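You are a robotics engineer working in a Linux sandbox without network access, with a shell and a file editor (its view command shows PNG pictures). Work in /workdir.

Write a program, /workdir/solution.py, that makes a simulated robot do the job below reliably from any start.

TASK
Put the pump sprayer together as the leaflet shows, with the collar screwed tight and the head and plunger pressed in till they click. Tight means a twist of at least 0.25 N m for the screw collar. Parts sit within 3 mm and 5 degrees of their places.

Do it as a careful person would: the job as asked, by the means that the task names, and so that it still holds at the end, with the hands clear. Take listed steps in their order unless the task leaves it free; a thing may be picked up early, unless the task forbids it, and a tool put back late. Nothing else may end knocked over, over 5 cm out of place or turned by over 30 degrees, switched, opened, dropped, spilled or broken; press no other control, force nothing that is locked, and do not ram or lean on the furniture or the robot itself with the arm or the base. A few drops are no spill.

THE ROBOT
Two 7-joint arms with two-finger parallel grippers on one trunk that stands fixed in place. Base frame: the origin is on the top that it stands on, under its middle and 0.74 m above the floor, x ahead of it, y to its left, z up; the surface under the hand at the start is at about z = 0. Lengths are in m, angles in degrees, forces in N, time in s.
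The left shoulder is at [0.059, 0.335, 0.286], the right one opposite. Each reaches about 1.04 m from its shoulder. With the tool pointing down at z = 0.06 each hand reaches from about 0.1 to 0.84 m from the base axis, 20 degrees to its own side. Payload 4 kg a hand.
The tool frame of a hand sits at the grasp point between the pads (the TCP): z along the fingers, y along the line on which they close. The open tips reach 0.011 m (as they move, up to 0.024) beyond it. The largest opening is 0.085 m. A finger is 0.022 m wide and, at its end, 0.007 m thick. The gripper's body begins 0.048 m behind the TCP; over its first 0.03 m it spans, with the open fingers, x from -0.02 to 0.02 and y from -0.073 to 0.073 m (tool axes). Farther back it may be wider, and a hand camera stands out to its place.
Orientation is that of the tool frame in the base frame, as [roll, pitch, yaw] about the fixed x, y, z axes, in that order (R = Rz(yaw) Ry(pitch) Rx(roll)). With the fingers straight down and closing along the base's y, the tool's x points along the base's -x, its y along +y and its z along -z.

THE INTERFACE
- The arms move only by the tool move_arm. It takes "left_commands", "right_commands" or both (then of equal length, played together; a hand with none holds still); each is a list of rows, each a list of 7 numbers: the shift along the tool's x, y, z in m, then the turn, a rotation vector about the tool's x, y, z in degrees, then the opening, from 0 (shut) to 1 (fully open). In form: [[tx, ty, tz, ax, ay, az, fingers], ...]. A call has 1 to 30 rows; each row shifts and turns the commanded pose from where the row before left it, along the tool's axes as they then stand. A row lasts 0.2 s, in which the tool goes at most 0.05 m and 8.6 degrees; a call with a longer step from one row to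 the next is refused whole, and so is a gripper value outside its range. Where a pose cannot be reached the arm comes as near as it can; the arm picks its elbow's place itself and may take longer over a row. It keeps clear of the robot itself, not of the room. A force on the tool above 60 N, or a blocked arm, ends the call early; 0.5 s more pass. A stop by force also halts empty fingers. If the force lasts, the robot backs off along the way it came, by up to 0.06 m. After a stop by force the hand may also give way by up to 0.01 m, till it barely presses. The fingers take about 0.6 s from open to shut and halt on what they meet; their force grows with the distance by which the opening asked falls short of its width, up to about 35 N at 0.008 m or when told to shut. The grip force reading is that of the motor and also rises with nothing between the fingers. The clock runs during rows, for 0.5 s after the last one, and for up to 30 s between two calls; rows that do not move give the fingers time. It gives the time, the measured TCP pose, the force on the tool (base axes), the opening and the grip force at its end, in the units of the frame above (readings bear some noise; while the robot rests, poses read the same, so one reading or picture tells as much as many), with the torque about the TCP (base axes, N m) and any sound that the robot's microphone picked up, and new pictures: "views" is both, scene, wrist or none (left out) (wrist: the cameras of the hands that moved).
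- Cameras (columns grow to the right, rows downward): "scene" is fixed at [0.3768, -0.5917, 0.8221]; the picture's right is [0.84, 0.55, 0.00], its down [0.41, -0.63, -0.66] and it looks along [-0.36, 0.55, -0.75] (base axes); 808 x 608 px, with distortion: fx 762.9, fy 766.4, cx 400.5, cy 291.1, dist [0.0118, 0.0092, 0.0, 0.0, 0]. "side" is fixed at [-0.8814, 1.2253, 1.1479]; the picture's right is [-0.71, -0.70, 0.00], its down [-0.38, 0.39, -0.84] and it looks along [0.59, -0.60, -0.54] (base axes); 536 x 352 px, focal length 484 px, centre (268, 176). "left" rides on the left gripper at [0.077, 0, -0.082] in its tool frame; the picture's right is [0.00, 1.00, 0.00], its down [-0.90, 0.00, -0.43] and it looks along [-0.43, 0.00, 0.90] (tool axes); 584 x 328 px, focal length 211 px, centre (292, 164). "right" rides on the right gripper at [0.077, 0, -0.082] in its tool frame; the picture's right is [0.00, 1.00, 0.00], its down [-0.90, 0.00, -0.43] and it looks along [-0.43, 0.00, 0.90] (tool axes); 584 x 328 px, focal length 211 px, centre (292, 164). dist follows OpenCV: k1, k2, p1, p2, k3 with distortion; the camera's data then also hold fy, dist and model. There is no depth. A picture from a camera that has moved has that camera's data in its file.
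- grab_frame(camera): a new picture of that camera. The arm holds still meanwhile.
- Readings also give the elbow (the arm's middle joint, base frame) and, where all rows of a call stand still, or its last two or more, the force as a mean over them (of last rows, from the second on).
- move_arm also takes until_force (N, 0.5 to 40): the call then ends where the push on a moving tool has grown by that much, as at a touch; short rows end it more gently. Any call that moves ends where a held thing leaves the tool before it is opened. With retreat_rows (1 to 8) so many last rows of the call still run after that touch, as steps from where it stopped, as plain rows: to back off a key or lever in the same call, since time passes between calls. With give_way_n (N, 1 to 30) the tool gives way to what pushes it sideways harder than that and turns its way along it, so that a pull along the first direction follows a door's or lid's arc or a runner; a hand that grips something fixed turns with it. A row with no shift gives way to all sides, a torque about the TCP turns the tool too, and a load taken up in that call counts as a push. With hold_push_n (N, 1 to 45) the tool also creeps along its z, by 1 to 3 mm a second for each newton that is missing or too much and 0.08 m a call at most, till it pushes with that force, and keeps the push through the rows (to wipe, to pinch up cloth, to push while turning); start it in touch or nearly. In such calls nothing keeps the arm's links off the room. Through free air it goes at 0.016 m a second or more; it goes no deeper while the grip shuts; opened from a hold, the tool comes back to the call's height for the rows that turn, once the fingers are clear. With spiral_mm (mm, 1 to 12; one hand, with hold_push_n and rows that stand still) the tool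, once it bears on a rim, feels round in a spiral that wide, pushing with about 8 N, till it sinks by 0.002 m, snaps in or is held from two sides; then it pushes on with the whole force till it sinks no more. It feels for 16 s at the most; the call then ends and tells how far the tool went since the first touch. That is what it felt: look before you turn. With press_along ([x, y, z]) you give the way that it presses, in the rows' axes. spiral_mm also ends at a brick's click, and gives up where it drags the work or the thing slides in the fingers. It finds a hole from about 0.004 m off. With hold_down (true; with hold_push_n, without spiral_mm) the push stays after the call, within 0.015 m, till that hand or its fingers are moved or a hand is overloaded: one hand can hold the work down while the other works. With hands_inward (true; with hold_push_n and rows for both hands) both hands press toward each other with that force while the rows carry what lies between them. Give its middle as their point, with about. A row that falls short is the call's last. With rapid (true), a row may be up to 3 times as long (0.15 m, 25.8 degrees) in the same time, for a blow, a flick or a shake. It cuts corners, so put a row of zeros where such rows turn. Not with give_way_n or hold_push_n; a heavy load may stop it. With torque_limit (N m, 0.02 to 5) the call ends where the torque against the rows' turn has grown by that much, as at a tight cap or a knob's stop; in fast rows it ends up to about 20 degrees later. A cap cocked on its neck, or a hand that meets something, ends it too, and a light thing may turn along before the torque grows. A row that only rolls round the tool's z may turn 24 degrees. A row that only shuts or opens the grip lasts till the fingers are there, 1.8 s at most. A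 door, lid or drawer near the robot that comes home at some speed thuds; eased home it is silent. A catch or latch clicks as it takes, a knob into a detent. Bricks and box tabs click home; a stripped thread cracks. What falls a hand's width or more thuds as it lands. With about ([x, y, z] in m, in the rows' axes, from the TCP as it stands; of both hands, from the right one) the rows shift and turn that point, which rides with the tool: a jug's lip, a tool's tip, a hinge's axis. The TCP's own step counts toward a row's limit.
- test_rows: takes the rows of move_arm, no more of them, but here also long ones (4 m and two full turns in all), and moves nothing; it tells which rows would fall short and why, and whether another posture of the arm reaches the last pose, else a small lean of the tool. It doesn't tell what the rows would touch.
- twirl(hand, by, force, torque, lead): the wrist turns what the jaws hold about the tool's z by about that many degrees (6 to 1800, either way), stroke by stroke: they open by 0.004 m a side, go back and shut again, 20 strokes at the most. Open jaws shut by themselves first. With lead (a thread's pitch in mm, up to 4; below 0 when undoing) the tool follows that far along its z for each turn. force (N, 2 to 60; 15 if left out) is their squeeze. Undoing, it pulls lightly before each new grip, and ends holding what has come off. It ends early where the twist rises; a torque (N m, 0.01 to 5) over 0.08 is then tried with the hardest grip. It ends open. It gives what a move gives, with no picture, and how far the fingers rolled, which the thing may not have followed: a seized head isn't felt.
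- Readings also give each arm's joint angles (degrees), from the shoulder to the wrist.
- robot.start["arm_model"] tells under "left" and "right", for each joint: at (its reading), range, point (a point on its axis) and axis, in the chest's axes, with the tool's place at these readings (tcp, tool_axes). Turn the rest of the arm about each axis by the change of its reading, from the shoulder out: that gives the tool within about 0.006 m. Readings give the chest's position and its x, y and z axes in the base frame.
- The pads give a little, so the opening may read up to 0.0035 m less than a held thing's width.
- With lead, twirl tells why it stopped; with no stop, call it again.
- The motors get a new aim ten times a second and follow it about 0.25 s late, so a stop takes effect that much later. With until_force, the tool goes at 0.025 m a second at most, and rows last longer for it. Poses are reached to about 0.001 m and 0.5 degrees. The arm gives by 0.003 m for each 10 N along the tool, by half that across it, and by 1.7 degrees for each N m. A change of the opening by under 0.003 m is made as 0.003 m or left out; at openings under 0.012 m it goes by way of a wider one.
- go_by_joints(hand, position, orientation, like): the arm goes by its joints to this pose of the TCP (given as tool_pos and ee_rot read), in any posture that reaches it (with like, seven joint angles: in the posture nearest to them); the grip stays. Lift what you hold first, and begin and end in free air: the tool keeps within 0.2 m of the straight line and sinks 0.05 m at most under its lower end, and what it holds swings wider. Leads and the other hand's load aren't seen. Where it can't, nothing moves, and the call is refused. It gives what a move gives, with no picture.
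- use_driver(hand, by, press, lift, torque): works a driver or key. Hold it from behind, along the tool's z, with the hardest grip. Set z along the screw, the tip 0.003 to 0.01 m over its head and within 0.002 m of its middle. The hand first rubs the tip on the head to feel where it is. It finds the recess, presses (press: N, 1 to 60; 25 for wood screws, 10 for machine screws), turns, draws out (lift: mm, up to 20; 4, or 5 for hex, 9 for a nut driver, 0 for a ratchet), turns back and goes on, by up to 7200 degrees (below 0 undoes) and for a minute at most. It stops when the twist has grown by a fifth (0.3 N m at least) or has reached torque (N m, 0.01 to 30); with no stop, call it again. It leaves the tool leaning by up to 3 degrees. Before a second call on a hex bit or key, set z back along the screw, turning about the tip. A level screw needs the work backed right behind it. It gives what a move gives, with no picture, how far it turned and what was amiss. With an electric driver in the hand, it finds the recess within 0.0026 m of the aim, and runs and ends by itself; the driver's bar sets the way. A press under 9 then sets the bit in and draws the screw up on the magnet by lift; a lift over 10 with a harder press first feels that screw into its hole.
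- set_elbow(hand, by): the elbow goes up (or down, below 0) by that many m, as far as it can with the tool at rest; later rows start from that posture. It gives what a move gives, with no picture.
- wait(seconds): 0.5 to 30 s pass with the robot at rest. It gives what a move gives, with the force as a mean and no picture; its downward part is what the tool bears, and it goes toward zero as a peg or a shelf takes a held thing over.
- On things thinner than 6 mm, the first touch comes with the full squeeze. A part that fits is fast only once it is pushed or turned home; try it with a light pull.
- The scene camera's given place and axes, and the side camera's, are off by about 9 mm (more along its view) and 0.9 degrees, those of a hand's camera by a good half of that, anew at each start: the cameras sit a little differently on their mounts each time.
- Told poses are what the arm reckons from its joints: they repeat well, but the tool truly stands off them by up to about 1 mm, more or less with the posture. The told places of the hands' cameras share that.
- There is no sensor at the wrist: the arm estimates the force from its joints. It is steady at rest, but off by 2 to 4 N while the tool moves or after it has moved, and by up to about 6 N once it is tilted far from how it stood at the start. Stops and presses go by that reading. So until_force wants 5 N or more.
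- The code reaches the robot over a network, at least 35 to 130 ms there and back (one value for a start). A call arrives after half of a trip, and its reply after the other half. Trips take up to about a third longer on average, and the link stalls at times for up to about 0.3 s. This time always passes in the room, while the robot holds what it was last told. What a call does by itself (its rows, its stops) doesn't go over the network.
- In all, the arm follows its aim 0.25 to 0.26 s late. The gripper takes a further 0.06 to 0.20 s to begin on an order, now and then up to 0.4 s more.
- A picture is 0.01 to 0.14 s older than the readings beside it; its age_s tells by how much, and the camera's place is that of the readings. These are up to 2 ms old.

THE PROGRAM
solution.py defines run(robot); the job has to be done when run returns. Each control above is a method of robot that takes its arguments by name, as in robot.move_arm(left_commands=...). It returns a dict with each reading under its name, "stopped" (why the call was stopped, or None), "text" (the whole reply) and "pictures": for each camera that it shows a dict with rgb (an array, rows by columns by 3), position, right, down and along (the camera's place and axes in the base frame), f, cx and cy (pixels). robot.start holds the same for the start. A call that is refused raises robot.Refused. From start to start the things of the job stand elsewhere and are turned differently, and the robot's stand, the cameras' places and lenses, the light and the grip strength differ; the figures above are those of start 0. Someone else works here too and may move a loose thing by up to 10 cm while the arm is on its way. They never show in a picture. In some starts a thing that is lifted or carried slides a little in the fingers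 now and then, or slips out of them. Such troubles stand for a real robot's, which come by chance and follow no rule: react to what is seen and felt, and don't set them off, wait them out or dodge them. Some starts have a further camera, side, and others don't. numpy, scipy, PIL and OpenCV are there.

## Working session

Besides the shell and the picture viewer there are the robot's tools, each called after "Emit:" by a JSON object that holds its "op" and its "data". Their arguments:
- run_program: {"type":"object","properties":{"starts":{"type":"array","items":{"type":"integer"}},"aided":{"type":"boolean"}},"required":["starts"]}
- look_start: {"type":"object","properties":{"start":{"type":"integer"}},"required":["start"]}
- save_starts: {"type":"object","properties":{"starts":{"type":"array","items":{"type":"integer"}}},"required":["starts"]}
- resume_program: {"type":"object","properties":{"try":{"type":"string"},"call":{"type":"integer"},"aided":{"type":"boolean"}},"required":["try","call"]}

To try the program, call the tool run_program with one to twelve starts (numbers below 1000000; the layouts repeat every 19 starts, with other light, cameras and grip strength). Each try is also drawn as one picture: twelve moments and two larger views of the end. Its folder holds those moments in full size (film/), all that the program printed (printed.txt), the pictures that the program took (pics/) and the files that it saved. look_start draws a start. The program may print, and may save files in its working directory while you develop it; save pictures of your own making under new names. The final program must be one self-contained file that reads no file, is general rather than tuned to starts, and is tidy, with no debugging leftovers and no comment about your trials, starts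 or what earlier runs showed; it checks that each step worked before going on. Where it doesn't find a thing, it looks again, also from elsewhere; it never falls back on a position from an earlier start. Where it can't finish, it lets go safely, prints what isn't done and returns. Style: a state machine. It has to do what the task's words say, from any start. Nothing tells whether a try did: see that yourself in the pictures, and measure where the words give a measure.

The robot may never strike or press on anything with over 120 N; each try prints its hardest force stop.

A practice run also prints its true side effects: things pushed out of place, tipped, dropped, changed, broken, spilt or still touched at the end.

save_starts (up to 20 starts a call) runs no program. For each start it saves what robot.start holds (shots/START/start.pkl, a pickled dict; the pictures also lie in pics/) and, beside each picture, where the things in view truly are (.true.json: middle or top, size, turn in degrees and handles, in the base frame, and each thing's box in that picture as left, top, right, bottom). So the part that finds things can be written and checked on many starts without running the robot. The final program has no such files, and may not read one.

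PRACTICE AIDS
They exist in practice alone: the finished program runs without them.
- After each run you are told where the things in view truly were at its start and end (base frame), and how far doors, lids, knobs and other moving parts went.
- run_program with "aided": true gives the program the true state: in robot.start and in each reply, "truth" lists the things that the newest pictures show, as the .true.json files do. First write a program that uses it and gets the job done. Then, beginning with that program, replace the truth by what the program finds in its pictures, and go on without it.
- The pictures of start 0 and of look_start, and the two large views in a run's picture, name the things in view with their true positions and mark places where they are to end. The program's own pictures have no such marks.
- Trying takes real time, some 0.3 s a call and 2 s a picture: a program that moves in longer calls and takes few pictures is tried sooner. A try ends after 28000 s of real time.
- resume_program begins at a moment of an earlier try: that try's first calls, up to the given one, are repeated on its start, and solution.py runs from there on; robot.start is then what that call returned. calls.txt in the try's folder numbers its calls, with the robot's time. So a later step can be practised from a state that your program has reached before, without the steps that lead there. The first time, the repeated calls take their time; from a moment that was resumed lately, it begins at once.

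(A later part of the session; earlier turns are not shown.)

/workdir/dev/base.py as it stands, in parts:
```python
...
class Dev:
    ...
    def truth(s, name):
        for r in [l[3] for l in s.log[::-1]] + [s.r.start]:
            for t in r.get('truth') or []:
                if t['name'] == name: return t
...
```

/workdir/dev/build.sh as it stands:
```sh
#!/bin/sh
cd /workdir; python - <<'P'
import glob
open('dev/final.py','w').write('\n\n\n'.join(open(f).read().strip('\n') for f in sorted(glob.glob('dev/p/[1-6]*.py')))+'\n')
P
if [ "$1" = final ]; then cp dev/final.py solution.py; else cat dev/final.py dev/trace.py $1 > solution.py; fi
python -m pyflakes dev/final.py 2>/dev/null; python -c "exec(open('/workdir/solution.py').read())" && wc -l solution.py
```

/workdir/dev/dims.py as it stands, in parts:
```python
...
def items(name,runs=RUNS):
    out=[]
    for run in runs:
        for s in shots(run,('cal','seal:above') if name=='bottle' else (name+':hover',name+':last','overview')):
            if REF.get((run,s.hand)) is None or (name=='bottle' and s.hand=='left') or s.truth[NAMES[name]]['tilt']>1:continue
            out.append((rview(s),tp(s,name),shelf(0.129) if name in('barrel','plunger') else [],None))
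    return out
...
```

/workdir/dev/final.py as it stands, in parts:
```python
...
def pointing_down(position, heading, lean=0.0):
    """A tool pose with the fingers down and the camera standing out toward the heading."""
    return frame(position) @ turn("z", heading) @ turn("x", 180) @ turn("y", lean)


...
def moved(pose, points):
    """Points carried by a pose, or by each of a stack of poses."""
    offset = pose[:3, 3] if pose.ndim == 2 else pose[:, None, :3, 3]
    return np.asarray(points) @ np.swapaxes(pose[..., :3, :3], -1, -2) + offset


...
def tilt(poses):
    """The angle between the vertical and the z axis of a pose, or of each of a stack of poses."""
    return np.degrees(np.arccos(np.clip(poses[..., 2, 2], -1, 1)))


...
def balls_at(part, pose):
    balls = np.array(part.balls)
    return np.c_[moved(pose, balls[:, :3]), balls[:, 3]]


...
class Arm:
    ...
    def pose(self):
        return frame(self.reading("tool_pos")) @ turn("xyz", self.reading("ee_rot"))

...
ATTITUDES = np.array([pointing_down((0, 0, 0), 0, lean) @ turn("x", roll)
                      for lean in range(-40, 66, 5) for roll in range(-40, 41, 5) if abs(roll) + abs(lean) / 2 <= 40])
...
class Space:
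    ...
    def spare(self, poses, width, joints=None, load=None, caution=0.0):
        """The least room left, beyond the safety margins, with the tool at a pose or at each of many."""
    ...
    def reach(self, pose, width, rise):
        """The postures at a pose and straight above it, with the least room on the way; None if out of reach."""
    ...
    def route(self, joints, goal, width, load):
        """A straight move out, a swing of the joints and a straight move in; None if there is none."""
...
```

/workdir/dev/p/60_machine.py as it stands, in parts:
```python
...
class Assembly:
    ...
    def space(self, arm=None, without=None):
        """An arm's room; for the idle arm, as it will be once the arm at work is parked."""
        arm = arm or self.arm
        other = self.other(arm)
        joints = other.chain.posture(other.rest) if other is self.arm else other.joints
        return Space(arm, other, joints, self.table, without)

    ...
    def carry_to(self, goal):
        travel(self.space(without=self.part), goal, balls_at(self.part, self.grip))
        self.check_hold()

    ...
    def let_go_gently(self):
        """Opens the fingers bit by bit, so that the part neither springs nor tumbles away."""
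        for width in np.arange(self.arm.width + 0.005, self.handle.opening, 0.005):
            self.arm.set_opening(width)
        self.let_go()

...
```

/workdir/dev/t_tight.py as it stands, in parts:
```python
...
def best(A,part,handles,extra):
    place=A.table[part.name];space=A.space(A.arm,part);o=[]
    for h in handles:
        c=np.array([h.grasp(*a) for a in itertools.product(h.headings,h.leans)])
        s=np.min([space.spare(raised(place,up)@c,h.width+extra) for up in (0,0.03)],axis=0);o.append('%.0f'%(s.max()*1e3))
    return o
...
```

```bash
cd /workdir; export OMP_NUM_THREADS=1; python dev/notes.py 067_start719 2>&1 | head -14; cat dev/p/30_plan.py
```

```text
18 62s cpu23 l seal survey est [0.042 0.219 0.006] t0 0.69 0.64 0.87 1.0 0.9 0.74 0.8 0.82 0.57 
35 146s cpu6 r seal calibrate_other_hand est [0.041 0.219 0.006] t0 
38 156s cpu1 r seal approach est [0.038 0.217 0.006] t0 
42 161s cpu0 r seal take est [0.037 0.217 0.006] t0 
43 164s cpu0 r seal lift est [0.037 0.217 0.066] t0 
45 167s cpu0 r seal carry est [0.21 0.   0.16] t0 
47 169s cpu0 r seal aim est [ 0.21  -0.     0.139] t0 
50 173s cpu0 r seal fit est [0.21  0.    0.123] t0 
55 197s cpu1 r seal check est [0.21  0.    0.123] t0 0.04 it is not on the bottle
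57 200s cpu0 r seal recover est [0.21  0.    0.123] t0 
62 219s cpu1 r seal search est [ 0.169 -0.082  0.006] t0 0.04 0.59 
71 250s cpu3 r seal inspect est [ 0.17  -0.082  0.01 ] t19 0.88 
81 276s cpu3 l seal approach est [ 0.17  -0.082  0.01 ] t19 
85 281s cpu0 l seal take est [ 0.17  -0.082  0.01 ] t19 

# ---------------------------------------------------------------- planning

LOOK_HEIGHT = 0.06
OPEN_AIR = np.array([0.25, 0.0, 0.38])      # high over the middle of the table
SPOTS = np.array([(x, y, 0.0) for x in np.arange(0.12, 0.37, 0.06) for y in np.arange(-0.24, 0.25, 0.06)])
ATTITUDES = np.array([pointing_down((0, 0, 0), 0, lean) @ turn("x", roll)
                      for lean in range(-40, 66, 5) for roll in range(-40, 41, 5) if abs(roll) + abs(lean) / 2 <= 40])


class Table(dict):
    """The poses of the things that have been seen, by name."""

    def covers(self, without):
        """The bodies that may hide a thing from a camera, each with its pose."""
        return [(body, pose) for name, pose in self.items() if name != without for body in SHAPES.get(name, ())]

    def solids(self, without=None):
        solids = Solids()
        solids.box(frame(), (0.68, -1, 0), (1, 1, 1))
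        if "bottle" in self:
            solids.box(self["bottle"], (0, 0, -0.1), (0, 0, -0.057), 0.046)
            solids.box(self["bottle"], (0, 0, -0.03), (0, 0, -0.018), 0.02)
        if "nest" in self:
            solids.box(self["nest"], (-0.07, -0.07, -NECK_HEIGHT), (0.07, 0.07, -0.12))
            solids.box(self["nest"], (-0.056, -0.056, -NECK_HEIGHT), (0.056, 0.056, -0.1))
        if "rack" in self:
            solids.box(self["rack"], (-0.044, -0.04, 0), (0.104, 0.04, 0.009))
            solids.box(self["rack"], (-0.04, -0.028, 0), (0.098, 0.028, 0.131))
        if "board" in self:
            solids.box(self["board"], (-0.093, -0.03, 0), (0.034, 0.03, 0.009))
        if "leaflet" in self:
            solids.box(self["leaflet"] @ turn("y", 30), (0, -0.22, 0), (0.1, 0.22, 0.32))
        for part in STEPS:
            if part.name in self and part is not without:
                for *centre, radius in part.balls:
                    solids.box(self[part.name], centre, centre, radius)
        return solids


class Space:
    """The room that one arm has to move in."""

    def __init__(self, arm, other_arm, other_joints, table, without=None):
        self.arm = arm
        self.things = table.solids(without)
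        self.things.box(frame(), (-0.09, -0.03, 0), (0.067, 0.03, 0.102))
        self.body = Solids()
        self.body.rod((0, 0, 0), (0, 0, 0.03), 0.047)
        self.body.rod((0.005, 0, 0.1), (-0.27, 0, 1.0), 0.018)
        for each in (arm, other_arm):
            self.body.rod(each.chain.shoulder * (1, 1, 0), each.chain.shoulder, 0.05)
        points = other_arm.chain.forward(other_joints)[1]
        for joint in (1, 3):
            self.body.rod(points[joint], points[joint + 2], 0.055)
        room = np.minimum(self.things.distance(SPOTS), self.body.distance(SPOTS))
        self.free_spots = SPOTS[np.argsort(-room)[:4]]
        self.things.box(frame(), (-1, -1, -0.1), (1, 1, 0))

    def spare(self, poses, width, joints=None, load=None, caution=0.0):
        """The least room left, beyond the safety margins, with the tool at a pose or at each of many."""
        fingers, hand = finger_balls(width), hand_balls(width)
        if load is not None:
            hand = np.r_[hand, load]
        tips = clearance(self.things, poses, fingers) - 0.0015      # they may come close to what lies below them
        flanks = clearance(self.things, raised(poses, 0.01), fingers) - 0.001 - 2 * caution
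        spare = np.min([np.where(tips < 0, tips, flanks),
                        clearance(self.things, poses, hand) - 0.002 - 1.25 * caution,
                        clearance(self.body, poses, np.r_[fingers, hand]) - 0.011], axis=0)
        if joints is not None:
            links = link_balls(self.arm.chain.forward(joints)[1])
            spare = min(spare, *(clearance(solids, frame(), links) - 0.01 for solids in (self.things, self.body)))
        return spare

    def reach(self, pose, width, rise):
        """The postures at a pose and straight above it, with the least room on the way; None if out of reach."""
        postures = [self.arm.chain.posture(pose)]
        poses = [raised(pose, height) for height in np.linspace(0, rise, 4)]
        for each in poses[1:]:
            if postures[-1] is not None:
                postures.append(self.arm.chain.solve(each, postures[-1]))
        if postures[-1] is None:
            return None
        return postures, min(self.spare(each, width, joints) for each, joints in zip(poses, postures))

    def free_between(self, start, end, width, load):
        steps = max(2, math.ceil(math.degrees(np.abs(end - start)[:6].max()) / 2),
                    math.ceil(math.degrees(abs(end[6] - start[6])) / 8))
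        return all(self.spare(self.arm.chain.forward(joints)[0], width, joints, load, caution=0.012) > 0
                   for joints in np.linspace(start, end, steps))

    def gateways(self, pose, joints, width, load):
        """Poses near this one that a straight move reaches, as (distance, pose, posture)."""
        inward = unit((OPEN_AIR - pose[:3, 3]) * (1, 1, 0) + (1e-6, 0, 0))
        found = [(0.0, pose, joints)]
        for direction in (UP, -pose[:3, 2], unit(UP + inward)):
            posture = joints
            for distance in np.arange(0.02, 0.31, 0.02):
                gate = frame(direction * distance) @ pose
                posture = self.arm.chain.solve(gate, posture)
                if posture is None or (direction is not UP and self.spare(gate, width, posture, load) < 0):
                    break
                if round(distance * 100) % 6 == 4:
                    found.append((distance + 0.05 * (direction is not UP), gate, posture))
        return found

    def sidestep(self, pose, joints, width, load):
        """The roomiest pose that a short straight move reaches, for a hand that is hemmed in."""
        least, options = min(0.0, self.spare(pose, width, joints, load)) - 0.0005, [pose]
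        for way in unit(np.array([way for way in itertools.product((-1, 0, 1), (-1, 0, 1), (0, 1)) if any(way)])):
            path = np.array([frame(way * distance) @ pose for distance in (0.01, 0.02, 0.03)])
            posture = self.arm.chain.solve(path[-1], joints)
            if posture is not None and self.spare(path, width, load=load).min() > least:
                options.append(path[-1])
        return max(options, key=lambda option: self.spare(option, width, load=load, caution=0.012))

    def route(self, joints, goal, width, load):
        """A straight move out, a swing of the joints and a straight move in; None if there is none."""
        posture = self.arm.chain.posture(goal)
        if posture is None:
            return None
        exits = self.gateways(self.arm.chain.forward(joints)[0], joints, width, load)
        entries = self.gateways(goal, posture, width, load)
        for out, into in sorted(itertools.product(exits, entries), key=lambda pair: pair[0][0] + pair[1][0]):
            if self.free_between(out[2], into[2], width, load):
                return out, into
        return None


def strain(postures):
    """A cost for postures close to the limits of the elbow and the wrist."""
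    angles = np.degrees(postures)
    return (max(0, angles[:, 3].max() - 137) / 8 + max(0, 50 - angles[:, 3].min()) / 20
            + max(0, np.abs(angles[:, 6]).max() - 120) / 100)


def crowding(spare):
    return np.interp(spare, (0.0, 0.003, 0.012), (4.5, 1.8, 0.0))


def travel(space, goal, load=None, detour=True):
    """Takes the tool to a pose in free air, clear of everything known.

    The arm picks its own elbow in a straight move, so the way is planned afresh after each one.
    """
    arm = space.arm
    for _ in range(6):
        route = space.route(arm.joints, goal, arm.width, load)
        if route is None and space.spare(arm.pose, arm.width, load=load, caution=0.012) < 0:
            check_free(arm.line(space.sidestep(arm.pose, arm.joints, arm.width, load), step=0.015))
            continue
        if route is None:
            break
        (way_out, exit_pose, _), (way_in, entry_pose, posture) = route
        if way_out:
            check_free(arm.line(exit_pose))
            continue
        check_free(arm.swing(entry_pose, posture))
        if way_in:
            check_free(arm.line(goal, step=0.03))
        return
    if not detour:
        raise Blocked(f"the {arm.side} arm has no free way")
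    travel(space, pointing_down(OPEN_AIR, bearing(OPEN_AIR - arm.chain.shoulder)), load, detour=False)
    travel(space, goal, load, detour=False)


def viewpoints(space, point, spins):
    """Tool poses at a point, or as little above it as there is room, with the hand turned to each angle."""
    arm, found = space.arm, []
    for spin in sorted(spins, reverse=bool(arm.joints[6] < 0)):
        lowest = pointing_down(point, bearing(point - arm.chain.shoulder) + spin)
        for pose in (raised(lowest, up) for up in (0, 0.06, 0.12, 0.18)):
            if (way := space.reach(pose, FULL_OPENING, 0)) and way[1] > 0.005:
                found.append(pose)
                break
    return found


def best_placing(space, part, grasp, target, wrist):
    """The target of a held part, turned about the bottle's axis to suit the arm; None if there is no way."""
    options = []
    for spin in part.spins:
        turned = target @ turn("z", spin)
        way = space.reach(raised(turned, part.seat) @ grasp, part.handle.opening,
                          max(part.gates[0] - part.seat + 0.02, LOOK_HEIGHT))
        if way and way[1] >= 0:
            postures, spare = way
            options.append((strain(postures) + crowding(spare) + abs(postures[-1][6] - wrist) / 10, turned))
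    return min(options, key=lambda option: option[0], default=(0, None))[1]


def upset(part, grips):
    """How far a held part would be from its handiest way to rest, for each of the hand's attitudes over the table."""
    return np.abs(tilt(ATTITUDES @ grips[..., None, :, :]) - tilt(part.rests[0])) + (180 - tilt(ATTITUDES)) / 10


def layings(space, part, grip, opening):
    """The tool's poses that set a held part down on a free spot, beginning with its handiest way to rest."""
    for attitude in ATTITUDES[np.argsort(upset(part, grip))]:
        balls = balls_at(part, attitude @ grip)
        over_spot = frame((*-balls[0, :2], 0.003 - (balls[:, 2] - balls[:, 3]).min())) @ attitude
        poses = np.array([frame(spot) @ turn("z", heading) @ over_spot
                          for spot in space.free_spots for heading in range(0, 360, 45)])
        with_part = space.spare(raised(poses, 0.01), opening, load=balls_at(part, grip))
        for pose in poses[np.minimum(space.spare(poses, opening), with_part) >= 0]:
            way = space.reach(pose, opening, LOOK_HEIGHT)
            if way and way[1] >= 0 and strain(way[0]) < 1:
                yield pose


def grasps(spaces, busy_arm, part, place, handles, bother):
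    """The ways in which an arm can take a part, as (space, handle, grasp, wrist angle), the easiest first.

    The function bother rates a stack of grasps by how well they suit what comes next.
    """
    queue, order, rise = [], itertools.count(), max(lift_from(part, place), LOOK_HEIGHT)
    for handle, space in itertools.product(handles, spaces):
        candidates = np.array([handle.grasp(*angles) for angles in itertools.product(handle.headings, handle.leans)])
        costs = bother(candidates) + 0.5 * (space.arm is not busy_arm)
        spares = np.min([space.spare(raised(place, up) @ candidates, handle.opening) for up in (0, 0.03)], axis=0)
        queue += [(cost + crowding(spare), next(order), cost, space, handle, grasp, None)
                  for cost, spare, grasp in zip(costs, spares, candidates) if spare >= 0]
    heapq.heapify(queue)
    while queue:
        _, number, cost, space, handle, grasp, wrist = heapq.heappop(queue)
        if wrist is not None:
            yield space, handle, grasp, wrist
        elif (way := space.reach(place @ grasp, handle.opening, rise)) and way[1] >= 0:
            postures, spare = way
            total = cost + crowding(spare) + strain(postures) + abs(postures[0][6]) / 20
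            heapq.heappush(queue, (total, number, cost, space, handle, grasp, postures[-1][6]))


def direct_plans(spaces, busy_arm, part, place, target):
    """Ways to take a part so that it can be put in at once, as (arm, handle, grasp)."""
    def slant(candidates):
        angle = 180 - np.minimum(tilt(candidates), tilt(place @ candidates))
        return angle / 10 + 0.3 * (angle > 1) + 0.2 * (candidates[:, 2, 0] < -0.01)

    for space, handle, grasp, wrist in grasps(spaces, busy_arm, part, place, [part.handle], slant):
        if best_placing(space, part, grasp, target, wrist) is not None:
            yield space.arm, handle, grasp


def laying_plans(spaces, busy_arm, part, place):
    """Ways to take a part so that it can be set down more handily, as (arm, handle, grasp)."""
    def remainder(candidates):
        return upset(part, np.linalg.inv(candidates)).min(1) / 10 + (180 - tilt(place @ candidates)) / 30

    for space, handle, grasp, _ in grasps(spaces, busy_arm, part, place, part.spares, remainder):
        if next(layings(space, part, np.linalg.inv(grasp), handle.opening), None) is not None:
            yield space.arm, handle, grasp
```

```bash
cd /workdir; export OMP_NUM_THREADS=1; python dev/notes.py 067_start714 2>&1 | head -5
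cat > /tmp/g.py <<'E'
def go(A,spy,say):
    import dataclasses
    global STEPS
    real=STEPS;P=A.part;k=A.done
    fake=dataclasses.replace(P,handle=P.spares[0],spares=(P.handle,),rests=P.rests[::-1])
    STEPS=tuple(fake if p is P else p for p in real);A.stores[fake]=A.stores[P]
    st=A.approach;n=0
    while A.done==k and n<45:
        nm=st.__name__;n+=1
        if nm=='inspect' and STEPS is not real: STEPS=real;print('--- real');A.handle=P.handle
        try: st=st()
        except Setback as e: print(nm,e);st=A.recover
        T=A.table[P.name] if A.grip is None else A.arm.pose@A.grip
        if nm not in('recover',):print(nm,A.arm.side,A.arm.width,round(180-float(tilt(A.arm.pose))),'est',moved(T,(0,0,-P.stored/2)).round(3),round(float(tilt(T))),[(t['centre'],t['tilt']) for kk,t in spy.truth.items() if P.name in kk])
E
python dev/resume.py 067_start714 35 /tmp/g.py
```

```text
19 62s cpu25 l seal survey est [0.168 0.166 0.006] t0 0.63 0.82 0.93 1.0 0.89 0.76 0.82 0.79 0.61 
35 147s cpu6 r seal calibrate_other_hand est [0.168 0.169 0.006] t0 
39 160s cpu2 r seal approach est [0.168 0.169 0.006] t0 
43 166s cpu0 r seal take est [0.167 0.17  0.006] t0 
44 169s cpu0 r seal lift est [0.167 0.17  0.066] t0 
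1866 solution.py
```

Emit:
{"op": "resume_program", "data": {"try": "067_start714", "call": 35, "aided": true}}

```text
start 714: the program ran to its end; ended at 359 s after 67 calls; force stops 0; side effects: none; picture: runs/071_start714/film.png
truly, at the start (base frame, m): neck seal middle [0.168, 0.168, 0.006], turned -108.0 degrees; pump barrel middle [0.23, 0.27, 0.092], turned -90.0 degrees; screw collar middle [0.129, -0.101, 0.011], turned -94.0 degrees; sprayer head middle [0.25, -0.248, 0.025], turned -90.0 degrees; pump plunger middle [0.23, 0.21, 0.099], turned -90.0 degrees; sprayer leaflet middle [0.404, -0.103, 0.133], turned -90.0 degrees; sprayer bottle middle [0.21, 0.0, 0.069], turned -90.0 degrees
truly, at the end (base frame, m): neck seal middle [0.21, 0.001, 0.127], turned 5.0 degrees; pump barrel middle [0.23, 0.27, 0.092], turned -90.0 degrees; screw collar middle [0.129, -0.101, 0.011], turned -94.0 degrees; sprayer head middle [0.25, -0.248, 0.025], turned -90.0 degrees; pump plunger middle [0.23, 0.21, 0.099], turned -90.0 degrees; sprayer bottle middle [0.21, 0.0, 0.069], turned -90.0 degrees; sprayer leaflet middle [0.404, -0.103, 0.133], turned -90.0 degrees
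approach right 0.0523 40 est [0.167 0.169 0.006] 0 [([0.168, 0.168, 0.006], 0)]
take right 0.0187 40 est [0.165 0.169 0.006] 0 [([0.169, 0.169, 0.006], 1)]
lift right 0.0187 40 est [0.166 0.169 0.065] 0 [([0.17, 0.169, 0.065], 1)]
lay_down right 0.0519 52 est [ 0.121 -0.233  0.023] 91 [([0.115, -0.256, 0.006], 0)]
--- real
inspect right 0.085 0 est [ 0.116 -0.256  0.006] 0 [([0.115, -0.256, 0.006], 0)]
approach left 0.0523 25 est [ 0.115 -0.258  0.006] 0 [([0.115, -0.256, 0.006], 0)]
take left 0.0183 25 est [ 0.115 -0.258  0.006] 0 [([0.114, -0.256, 0.006], 1)]
lift left 0.0183 25 est [ 0.115 -0.258  0.064] 0 [([0.114, -0.256, 0.064], 1)]
carry left 0.0183 25 est [ 0.211 -0.003  0.16 ] 0 [([0.209, -0.001, 0.161], 2)]
aim left 0.0183 25 est [ 0.21  -0.002  0.139] 0 [([0.208, -0.001, 0.14], 1)]
fit left 0.0523 25 est [ 0.211 -0.003  0.134] 0 [([0.21, 0.0, 0.132], 13)]
check left 0.085 0 est [ 0.211 -0.002  0.131] 13 [([0.21, 0.0, 0.132], 13)]
coax left 0.0269 1 est [ 0.211 -0.002  0.131] 13 [([0.21, 0.001, 0.127], 0)]
check left 0.085 0 est [ 0.211 -0.     0.126] 0 [([0.21, 0.001, 0.127], 0)]
```

```bash
cd /workdir; export OMP_NUM_THREADS=1
cat > /tmp/g.py <<'E'
def go(A,spy,say):
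    import dataclasses
    global STEPS,ATTITUDES
    real=STEPS;P=A.part;k=A.done;att=ATTITUDES
    fake=dataclasses.replace(P,handle=P.spares[0],spares=(P.handle,),rests=P.rests[::-1])
    STEPS=tuple(fake if p is P else p for p in real);A.stores[fake]=A.stores[P]
    st=A.approach;n=0
    while A.done==k and n<45:
        nm=st.__name__;n+=1
        if nm=='lay_down' and STEPS is not real:
            sp=A.space(without=A.part);best=[]
            for lean in range(-110,111,5):
              for h in range(0,360,20):
               for z in (0.03,0.045,0.06,0.08):
                for xy in((0.15,0.13),(0.3,-0.1),(0.12,-0.2)):
                  g=pointing_down((*xy,z),h,lean)
                  t=float(tilt(g@A.grip))
                  if t>115 and sp.spare(g,0.052)>0: best.append((z*1000-t,len(best),g))
            for c,_,g in sorted(best):
                w=sp.reach(g,0.052,0.06)
                if w and w[1]>0 and sp.route(A.arm.joints,g,A.arm.width,None):break
            print('drop',g[:3,3],float(tilt(g@A.grip)));A.carry_to(g);A.let_go_gently()
            STEPS=real;A.handle=P.handle;st=A.search;continue
        try: st=st()
        except Setback as e: print(nm,e);st=A.recover
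        T=A.table[P.name] if A.grip is None else A.arm.pose@A.grip
        if nm not in('recover',):print(nm,A.arm.side,A.arm.width,round(180-float(tilt(A.arm.pose))),'est',moved(T,(0,0,-P.stored/2)).round(3),round(float(tilt(T))),[(t['centre'],t['tilt']) for kk,t in spy.truth.items() if P.name in kk])
E
python dev/resume.py 067_start714 35 /tmp/g.py
```

```text
1879 solution.py
```

Emit:
{"op": "resume_program", "data": {"try": "067_start714", "call": 35, "aided": true}}

```text
start 714: the program crashed; ended at 177 s after 12 calls; force stops 0; side effects: pump seal is still touched; picture: runs/072_start714/film.png
truly, at the start (base frame, m): neck seal middle [0.168, 0.168, 0.006], turned -108.0 degrees; pump barrel middle [0.23, 0.27, 0.092], turned -90.0 degrees; screw collar middle [0.129, -0.101, 0.011], turned -94.0 degrees; sprayer head middle [0.25, -0.248, 0.025], turned -90.0 degrees; pump plunger middle [0.23, 0.21, 0.099], turned -90.0 degrees; sprayer leaflet middle [0.404, -0.103, 0.133], turned -90.0 degrees; sprayer bottle middle [0.21, 0.0, 0.069], turned -90.0 degrees
truly, at the end (base frame, m): neck seal middle [0.251, 0.003, 0.356], turned 130.0 degrees; pump barrel middle [0.23, 0.27, 0.092], turned -90.0 degrees; screw collar middle [0.129, -0.101, 0.011], turned -94.0 degrees; sprayer head middle [0.25, -0.248, 0.025], turned -90.0 degrees; pump plunger middle [0.23, 0.21, 0.099], turned -90.0 degrees; sprayer bottle middle [0.21, 0.0, 0.069], turned -90.0 degrees; sprayer leaflet middle [0.404, -0.103, 0.133], turned -90.0 degrees; glass polish tub middle [0.58, 0.52, 0.045], turned -72.0 degrees
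approach right 0.0523 40 est [0.167 0.169 0.006] 0 [([0.168, 0.168, 0.006], 0)]
take right 0.0187 40 est [0.167 0.17  0.006] 0 [([0.169, 0.169, 0.006], 0)]
lift right 0.0187 40 est [0.166 0.169 0.064] 0 [([0.169, 0.169, 0.064], 0)]
drop [ 0.12 -0.2   0.08] 115.10068795150721
Traceback (most recent call last):
  File "solution.py", line 1850, in run
    try: go(A,spy,say)
         ~~^^^^^^^^^^^
  File "solution.py", line 1874, in go
    print('drop',g[:3,3],float(tilt(g@A.grip)));A.carry_to(g);A.let_go_gently()
                                                ~~~~~~~~~~^^^
  File "solution.py", line 1422, in carry_to
    travel(self.space(without=self.part), goal, balls_at(self.part, self.grip))
    ~~~~~~^^^^^^^^^^^^^^^^^^^^^^^^^^^^^^^^^^^^^^^^^^^^^^^^^^^^^^^^^^^^^^^^^^^^^
  File "solution.py", line 620, in travel
    travel(space, goal, load, detour=False)
    ~~~~~~^^^^^^^^^^^^^^^^^^^^^^^^^^^^^^^^^
  File "solution.py", line 618, in travel
    raise Blocked(f"the {arm.side} arm has no free way")
<run_path>.Blocked: the right arm has no free way
```

```bash
cd /workdir; export OMP_NUM_THREADS=1
python - <<'E'
s=open('/tmp/g.py').read()
s=s.replace("for z in (0.03,0.045,0.06,0.08)","for z in (0.06,0.08,0.1,0.12,0.14,0.16)").replace("range(-110,111,5)","range(-130,131,10)").replace("t>115","t>125").replace("((0.15,0.13),(0.3,-0.1),(0.12,-0.2))","((0.15,0.13),(0.28,0.12),(0.3,-0.1))")
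s=s.replace("sp.route(A.arm.joints,g,A.arm.width,None)","sp.route(A.arm.joints,g,A.arm.width,balls_at(P,A.grip))").replace("z*1000-t","z*500-t")
s=s.replace("            print('drop'","            else: print('none');return\n            print('drop'")
open('/tmp/g.py','w').write(s)
E
python dev/resume.py 067_start714 35 /tmp/g.py
```

```text
1880 solution.py
```

Emit:
{"op": "resume_program", "data": {"try": "067_start714", "call": 35, "aided": true}}

```text
start 714: the program ran to its end; ended at 376 s after 93 calls; force stops 0; side effects: none; picture: runs/073_start714/film.png
truly, at the start (base frame, m): neck seal middle [0.168, 0.168, 0.006], turned -108.0 degrees; pump barrel middle [0.23, 0.27, 0.092], turned -90.0 degrees; screw collar middle [0.129, -0.101, 0.011], turned -94.0 degrees; sprayer head middle [0.25, -0.248, 0.025], turned -90.0 degrees; pump plunger middle [0.23, 0.21, 0.099], turned -90.0 degrees; sprayer leaflet middle [0.404, -0.103, 0.133], turned -90.0 degrees; sprayer bottle middle [0.21, 0.0, 0.069], turned -90.0 degrees
truly, at the end (base frame, m): neck seal middle [0.21, 0.0, 0.127], turned -112.0 degrees; pump barrel middle [0.23, 0.27, 0.092], turned -90.0 degrees; screw collar middle [0.129, -0.101, 0.011], turned -94.0 degrees; sprayer head middle [0.25, -0.248, 0.025], turned -90.0 degrees; pump plunger middle [0.23, 0.21, 0.099], turned -90.0 degrees; sprayer bottle middle [0.21, 0.0, 0.069], turned -90.0 degrees; sprayer leaflet middle [0.404, -0.103, 0.133], turned -90.0 degrees; glass polish tub middle [0.58, 0.52, 0.045], turned -72.0 degrees
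approach right 0.0519 40 est [0.167 0.169 0.006] 0 [([0.168, 0.168, 0.006], 0)]
take right 0.0187 40 est [0.167 0.169 0.006] 0 [([0.168, 0.168, 0.007], 1)]
lift right 0.0187 40 est [0.167 0.168 0.064] 0 [([0.169, 0.168, 0.065], 1)]
drop [0.28 0.12 0.16] 129.9001717749799
solution.py:613: UserWarning: Gimbal lock detected. Setting third angle to zero since it is not possible to uniquely determine all angles.
  check_free(arm.swing(entry_pose, posture))
search right 0.085 0 est [0.19  0.11  0.006] 0 [([0.189, 0.109, 0.006], 180)]
inspect right 0.085 0 est [0.19  0.11  0.006] 180 [([0.189, 0.109, 0.006], 180)]
approach right 0.0523 45 est [0.19  0.11  0.006] 180 [([0.189, 0.109, 0.006], 180)]
take right 0.0172 45 est [0.189 0.111 0.006] 180 [([0.19, 0.11, 0.006], 179)]
lift right 0.0172 45 est [0.19  0.11  0.064] 180 [([0.19, 0.109, 0.064], 179)]
lay_down right 0.0519 52 est [0.362 0.245 0.024] 84 [([0.347, 0.23, 0.006], 0)]
inspect right 0.085 0 est [0.347 0.231 0.006] 0 [([0.347, 0.23, 0.006], 0)]
approach right 0.0519 0 est [0.347 0.231 0.006] 0 [([0.347, 0.23, 0.006], 0)]
take right 0.0187 0 est [0.348 0.231 0.006] 0 [([0.347, 0.231, 0.006], 0)]
lift right 0.0187 0 est [0.348 0.231 0.066] 0 [([0.348, 0.231, 0.066], 0)]
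carry right 0.0187 0 est [0.21  0.    0.159] 0 [([0.21, 0.0, 0.16], 0)]
aim right 0.0187 0 est [0.21  0.001 0.139] 0 [([0.21, 0.0, 0.139], 0)]
fit right 0.0523 0 est [0.21  0.001 0.132] 0 [([0.21, 0.0, 0.127], 0)]
check right 0.085 0 est [0.21  0.001 0.126] 1 [([0.21, 0.0, 0.127], 0)]
```

```bash
cd /workdir; dev/build.sh; cp -r dev/p dev/p_v7; cat dev/p/10_geometry.py dev/p/20_arm.py
```

```text
1831 solution.py
"""Assembles the pump sprayer: seal, barrel, screw collar, head and plunger, in the leaflet's order.

Lengths are in metres, angles in degrees and poses are 4 x 4 matrices in the base frame.
A part's frame sits in the middle of its top face, with z up along its axis.
"""
import collections
import heapq
import itertools
import math
from dataclasses import dataclass

import cv2
import numpy as np
from scipy.optimize import least_squares
from scipy.spatial.transform import Rotation


class Setback(Exception):
    """A step did not work out; the state machine decides what to try next."""
    cost = 1


class DeadEnd(Setback):
    """Every way to do a step has been weighed or tried in vain."""
    cost = 20


class Blocked(Setback):
    """An arm could not go the way that was planned."""


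# ---------------------------------------------------------------- geometry

UP = np.array([0.0, 0.0, 1.0])


def frame(position=(0, 0, 0), axes=None):
    pose = np.eye(4)
    pose[:3, 3] = position
    if axes is not None:
        pose[:3, :3] = axes
    return pose


def shift(x=0.0, y=0.0, z=0.0):
    return frame((x, y, z))


def turn(axis, degrees):
    return frame(axes=Rotation.from_euler(axis, degrees, degrees=True).as_matrix())


def raised(pose, height):
    return shift(z=height) @ pose


def pointing_down(position, heading, lean=0.0):
    """A tool pose with the fingers down and the camera standing out toward the heading."""
    return frame(position) @ turn("z", heading) @ turn("x", 180) @ turn("y", lean)


def twisted(twist):
    """The pose for a shift and a rotation vector in degrees, or a stack of poses for rows of them."""
    poses = np.tile(np.eye(4), (*twist.shape[:-1], 1, 1))
    poses[..., :3, 3] = twist[..., :3]
    poses[..., :3, :3] = Rotation.from_rotvec(twist[..., 3:], degrees=True).as_matrix()
    return poses


def twist_of(pose):
    return np.r_[pose[:3, 3], Rotation.from_matrix(pose[:3, :3]).as_rotvec(degrees=True)]


def moved(pose, points):
    """Points carried by a pose, or by each of a stack of poses."""
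    offset = pose[:3, 3] if pose.ndim == 2 else pose[:, None, :3, 3]
    return np.asarray(points) @ np.swapaxes(pose[..., :3, :3], -1, -2) + offset


def bearing(vector):
    return math.degrees(math.atan2(vector[1], vector[0]))


def wrapped(angle, period=360.0):
    return (angle + period / 2) % period - period / 2


def unit(vectors):
    return vectors / np.linalg.norm(vectors, axis=-1, keepdims=True)


def tilt(poses):
    """The angle between the vertical and the z axis of a pose, or of each of a stack of poses."""
    return np.degrees(np.arccos(np.clip(poses[..., 2, 2], -1, 1)))


def angle_between(a, b):
    return float(np.linalg.norm(twist_of(np.linalg.inv(a) @ b)[3:]))


def gap(a, b):
    """The level distance between two poses."""
    return float(np.linalg.norm(a[:2, 3] - b[:2, 3]))


class Solids:
    """Boxes with rounded edges; a rod is such a box without width."""

    def __init__(self):
        self.poses, self.halves, self.radii = [], [], []

    def box(self, pose, low, high, radius=0.0):
        low, high = np.array(low, float), np.array(high, float)
        self.poses.append(pose @ frame((low + high) / 2))
        self.halves.append((high - low) / 2)
        self.radii.append(radius)

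    def rod(self, start, end, radius):
        along = np.subtract(end, start)
        axes = Rotation.align_vectors([along], [UP])[0].as_matrix()
        self.box(frame(start, axes), (0, 0, 0), (0, 0, np.linalg.norm(along)), radius)

    def distance(self, points):
        poses = np.array(self.poses)
        local = (points[None] - poses[:, None, :3, 3]) @ poses[:, :3, :3]
        beyond = np.abs(local) - np.array(self.halves)[:, None]
        each = np.linalg.norm(np.maximum(beyond, 0), axis=2) + np.minimum(beyond.max(2), 0)
        return (each - np.array(self.radii)[:, None]).min(0)


class Chain:
    """The kinematics of one arm, from the robot's own description (joint angles in radians)."""

    def __init__(self, model, chest):
        self.rest = np.radians(model["at"])
        self.limits = np.radians(model["range"])
        self.points = moved(chest, model["point"])
        self.axes = unit(np.array(model["axis"])) @ chest[:3, :3].T
        tool_axes = Rotation.from_matrix(np.array(model["tool_axes"]).T).as_matrix()
        self.tool = chest @ frame(model["tcp"], tool_axes)
        self.cross = np.cross(np.eye(3)[None], self.axes[:, None])
        self.shoulder = self.points[1]

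    def forward(self, joints):
        """The tool's pose, and a point on each joint's axis with that axis."""
        angles = (joints - self.rest)[:, None, None]
        turns = np.eye(3) + np.sin(angles) * self.cross + (1 - np.cos(angles)) * self.cross @ self.cross
        spin, offset = np.eye(3), np.zeros(3)
        points, axes = np.empty((7, 3)), np.empty((7, 3))
        for i in range(7):
            points[i], axes[i] = spin @ self.points[i] + offset, spin @ self.axes[i]
            spin = spin @ turns[i]
            offset = points[i] - spin @ self.points[i]
        return frame(offset, spin) @ self.tool, points, axes

    def solve(self, goal, seed):
        """Joint angles for a pose, with the upper arm's roll as in the seed; None if out of reach."""
        joints = np.array(seed, float)
        for _ in range(50):
            pose, points, axes = self.forward(joints)
            twist = cv2.Rodrigues(goal[:3, :3] @ pose[:3, :3].T)[0].ravel()
            error = np.r_[goal[:3, 3] - pose[:3, 3], 0.3 * twist, 0.1 * (seed[2] - joints[2])]
            if np.abs(error).max() < 2e-4:
                joints = wrapped(joints, 2 * np.pi)
                spare = np.minimum(joints - self.limits[:, 0], self.limits[:, 1] - joints)
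                straight = joints[3] < math.radians(15)
                return None if straight or spare.min() < math.radians(3) else joints
            slope = np.vstack([np.cross(axes, pose[:3, 3] - points).T, 0.3 * axes.T, 0.1 * np.eye(7)[2]])
            step = np.linalg.solve(slope.T @ slope + 1e-5 * np.eye(7), slope.T @ error)
            joints += step * min(1.0, 0.4 / np.abs(step).max())
        return None

    def posture(self, goal):
        """The plain elbow-up posture for a pose, or None."""
        wrist = moved(goal, (0, 0, -WRIST_TO_TOOL))
        swing = math.radians(bearing(wrist - self.shoulder)) * np.sign(self.axes[0, 2])
        seed = np.array([swing, 0.4, 0.0, 1.6, 0.0, 1.1, 0.0])
        seed[6] = math.radians(wrapped(bearing(self.forward(seed)[0][:3, 0]) - bearing(goal[:3, 0])))
        return self.solve(goal, seed)


# ---------------------------------------------------------------- the hand's shape

WRIST_TO_TOOL = 0.309
FULL_OPENING = 0.085


def fingertip(width):
    """How far the fingertips reach beyond the tool point at this opening."""
    return math.sqrt(0.057 ** 2 - (width / 2 - 0.005) ** 2) - 0.0326


def finger_balls(width):
    """The fingers as rows of x, y, z and radius in the tool frame."""
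    return np.array([(x, side * (width / 2 + 0.006), fingertip(width) - back, 0.0075)
                     for side in (-1, 1) for x in (-0.005, 0.005) for back in (0.0075, 0.019, 0.031)])


def hand_balls(width):
    """The rest of the hand: linkage, palm, wrist and camera."""
    balls = [(0, 0, -back, 0.042) for back in (0.115, 0.145, 0.175, 0.205, 0.24, 0.275)]
    balls += [(0.083, 0, -0.094, 0.023), (0.055, 0, -0.112, 0.016)]
    balls += [(-0.044, 0, -0.09, 0.022), (-0.044, 0, -0.11, 0.022)]
    for side in (-1, 1):
        balls += [(0, side * (width / 2 + 0.02), fingertip(width) - 0.05, 0.018),
                  (0, side * 0.053, -0.055, 0.02), (0, side * 0.053, -0.078, 0.02),
                  (0, side * 0.015, -0.072, 0.028), (0.06, side * 0.028, -0.153, 0.026)]
    return np.array(balls)


def link_balls(points):
    """The upper arm and the forearm, given the points on the joints' axes."""
    shoulder, elbow, wrist = points[1], points[3], points[5]
    balls = [(*(shoulder + (elbow - shoulder) * s), 0.05) for s in np.linspace(0.3, 0.9, 5)]
    balls += [(*(elbow + (wrist - elbow) * s), 0.048) for s in np.linspace(0.2, 0.8, 4)]
    return np.array(balls + [(*elbow, 0.07), (*wrist, 0.06)])


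def clearance(solids, poses, balls):
    """The least distance between the solids and balls that ride on a pose, or on each of many poses."""
    centres = moved(poses, balls[:, :3])
    return (solids.distance(centres.reshape(-1, 3)).reshape(centres.shape[:-1]) - balls[:, 3]).min(-1)


# ---------------------------------------------------------------- moving the arms

def check_free(reply):
    if reply["stopped"]:
        raise Blocked(f"a move was cut short: {reply['stopped']}")
    return reply


class Link:
    """The robot's controls, its latest readings and the sounds that it has heard."""

    def __init__(self, robot):
        self.robot = robot
        self.readings = robot.start
        self.sounds = []

    def call(self, control, **arguments):
        try:
            reply = getattr(self.robot, control)(**arguments)
        except self.robot.Refused as refusal:
            raise Blocked(f"{control} was refused: {refusal}") from refusal
        if "left_tool_pos" in reply:
            self.readings = reply
        if reply.get("heard"):
            self.sounds.append(str(reply["heard"]))
        return reply


class Arm:
    """One arm with its gripper: readings and plain moves."""

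    def __init__(self, link, side):
        start = link.readings
        self.link, self.side = link, side
        self.chain = Chain(start["arm_model"][side], frame(start["chest position"], np.array(start["chest axes"]).T))
        self.opening = FULL_OPENING
        self.camera = None
        outward = np.sign(self.chain.shoulder[1])
        self.rest = pointing_down((0.3, 0.6 * outward, 0.38), 45 * outward)

    def reading(self, name):
        return self.link.readings[f"{self.side}_{name}"]

    @property
    def pose(self):
        return frame(self.reading("tool_pos")) @ turn("xyz", self.reading("ee_rot"))

    @property
    def joints(self):
        return np.radians(self.reading("joint angles"))

    @property
    def width(self):
        return self.reading("gripper_width")

    def rows(self, start, goal, step=0.04):
        way = goal[:3, 3] - start[:3, 3]
        spin = Rotation.from_matrix(start[:3, :3].T @ goal[:3, :3]).as_rotvec()
        count = max(1, math.ceil(np.linalg.norm(way) / step), math.ceil(math.degrees(np.linalg.norm(spin)) / 8))
        axes = [start[:3, :3] @ Rotation.from_rotvec(spin * i / count).as_matrix() for i in range(count)]
        return [[*(a.T @ way / count), *np.degrees(spin / count)] for a in axes]

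    def commands(self, rows):
        fingers = min(1.0, self.opening / FULL_OPENING)
        return {f"{self.side}_commands": [[*map(float, row), fingers] for row in rows]}

    def move(self, rows, may_fall_short=False, **options):
        for first in range(0, len(rows), 30):
            reply = self.link.call("move_arm", **self.commands(rows[first:first + 30]), **options)
            if any("out of reach" in key for key in reply) and not may_fall_short:
                raise Blocked(f"the {self.side} arm fell short")
            if reply["stopped"]:
                break
        return reply

    def line(self, goal, step=0.04, **options):
        return self.move(self.rows(self.pose, goal, step), **options)

    def pause(self, rows=1, **options):
        return self.move([[0] * 6] * rows, **options)

    def set_opening(self, width):
        self.opening = width
        return self.pause(2)

    def rise(self, height):
        """Goes straight up by so much, or as far as the arm reaches."""
        goals = (raised(self.pose, up) for up in np.arange(height, 0, -0.02))
        goal = next((pose for pose in goals if self.chain.solve(pose, self.joints) is not None), self.pose)
        return self.line(goal, step=0.02, may_fall_short=True)

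    def feel(self, goal, force):
        """Goes slowly toward a pose; tells whether something stopped the tool on the way."""
        return bool(self.line(goal, step=0.005, until_force=force)["stopped"])

    def press(self, force, rows, way=-UP, **options):
        return self.pause(rows, hold_push_n=force, press_along=(way @ self.pose[:3, :3]).tolist(), **options)

    def look(self):
        picture = self.pause(views="wrist")["pictures"][self.side]
        self.camera = self.camera or Camera(picture, self.pose)
        return View(picture, self.camera, self.pose, self.width)

    def swing(self, goal, joints):
        """Turns the joints evenly to a posture, in legs so short that the robot does not pick another way."""
        legs = math.ceil(np.degrees(np.abs(joints - self.joints)[:6].max()) / 60)
        for posture in np.linspace(self.joints, joints, legs + 1)[1:-1]:
            check_free(self.swing_once(self.chain.forward(posture)[0], posture))
        return self.swing_once(goal, joints)

    def swing_once(self, goal, joints):
        """Goes by the joints, or has the tool trace that path if the robot will not."""
        angles = Rotation.from_matrix(goal[:3, :3]).as_euler("xyz", degrees=True)
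        try:
            return self.link.call("go_by_joints", hand=self.side, position=goal[:3, 3].tolist(),
                                  orientation=angles.tolist(), like=np.degrees(joints).tolist())
        except Blocked:
            between = [self.chain.forward(each)[0] for each in np.linspace(self.joints, joints, 9)[1:-1]]
            path = [self.pose, *between, goal]
            return self.move([row for start, end in zip(path, path[1:]) for row in self.rows(start, end, 0.03)])
```

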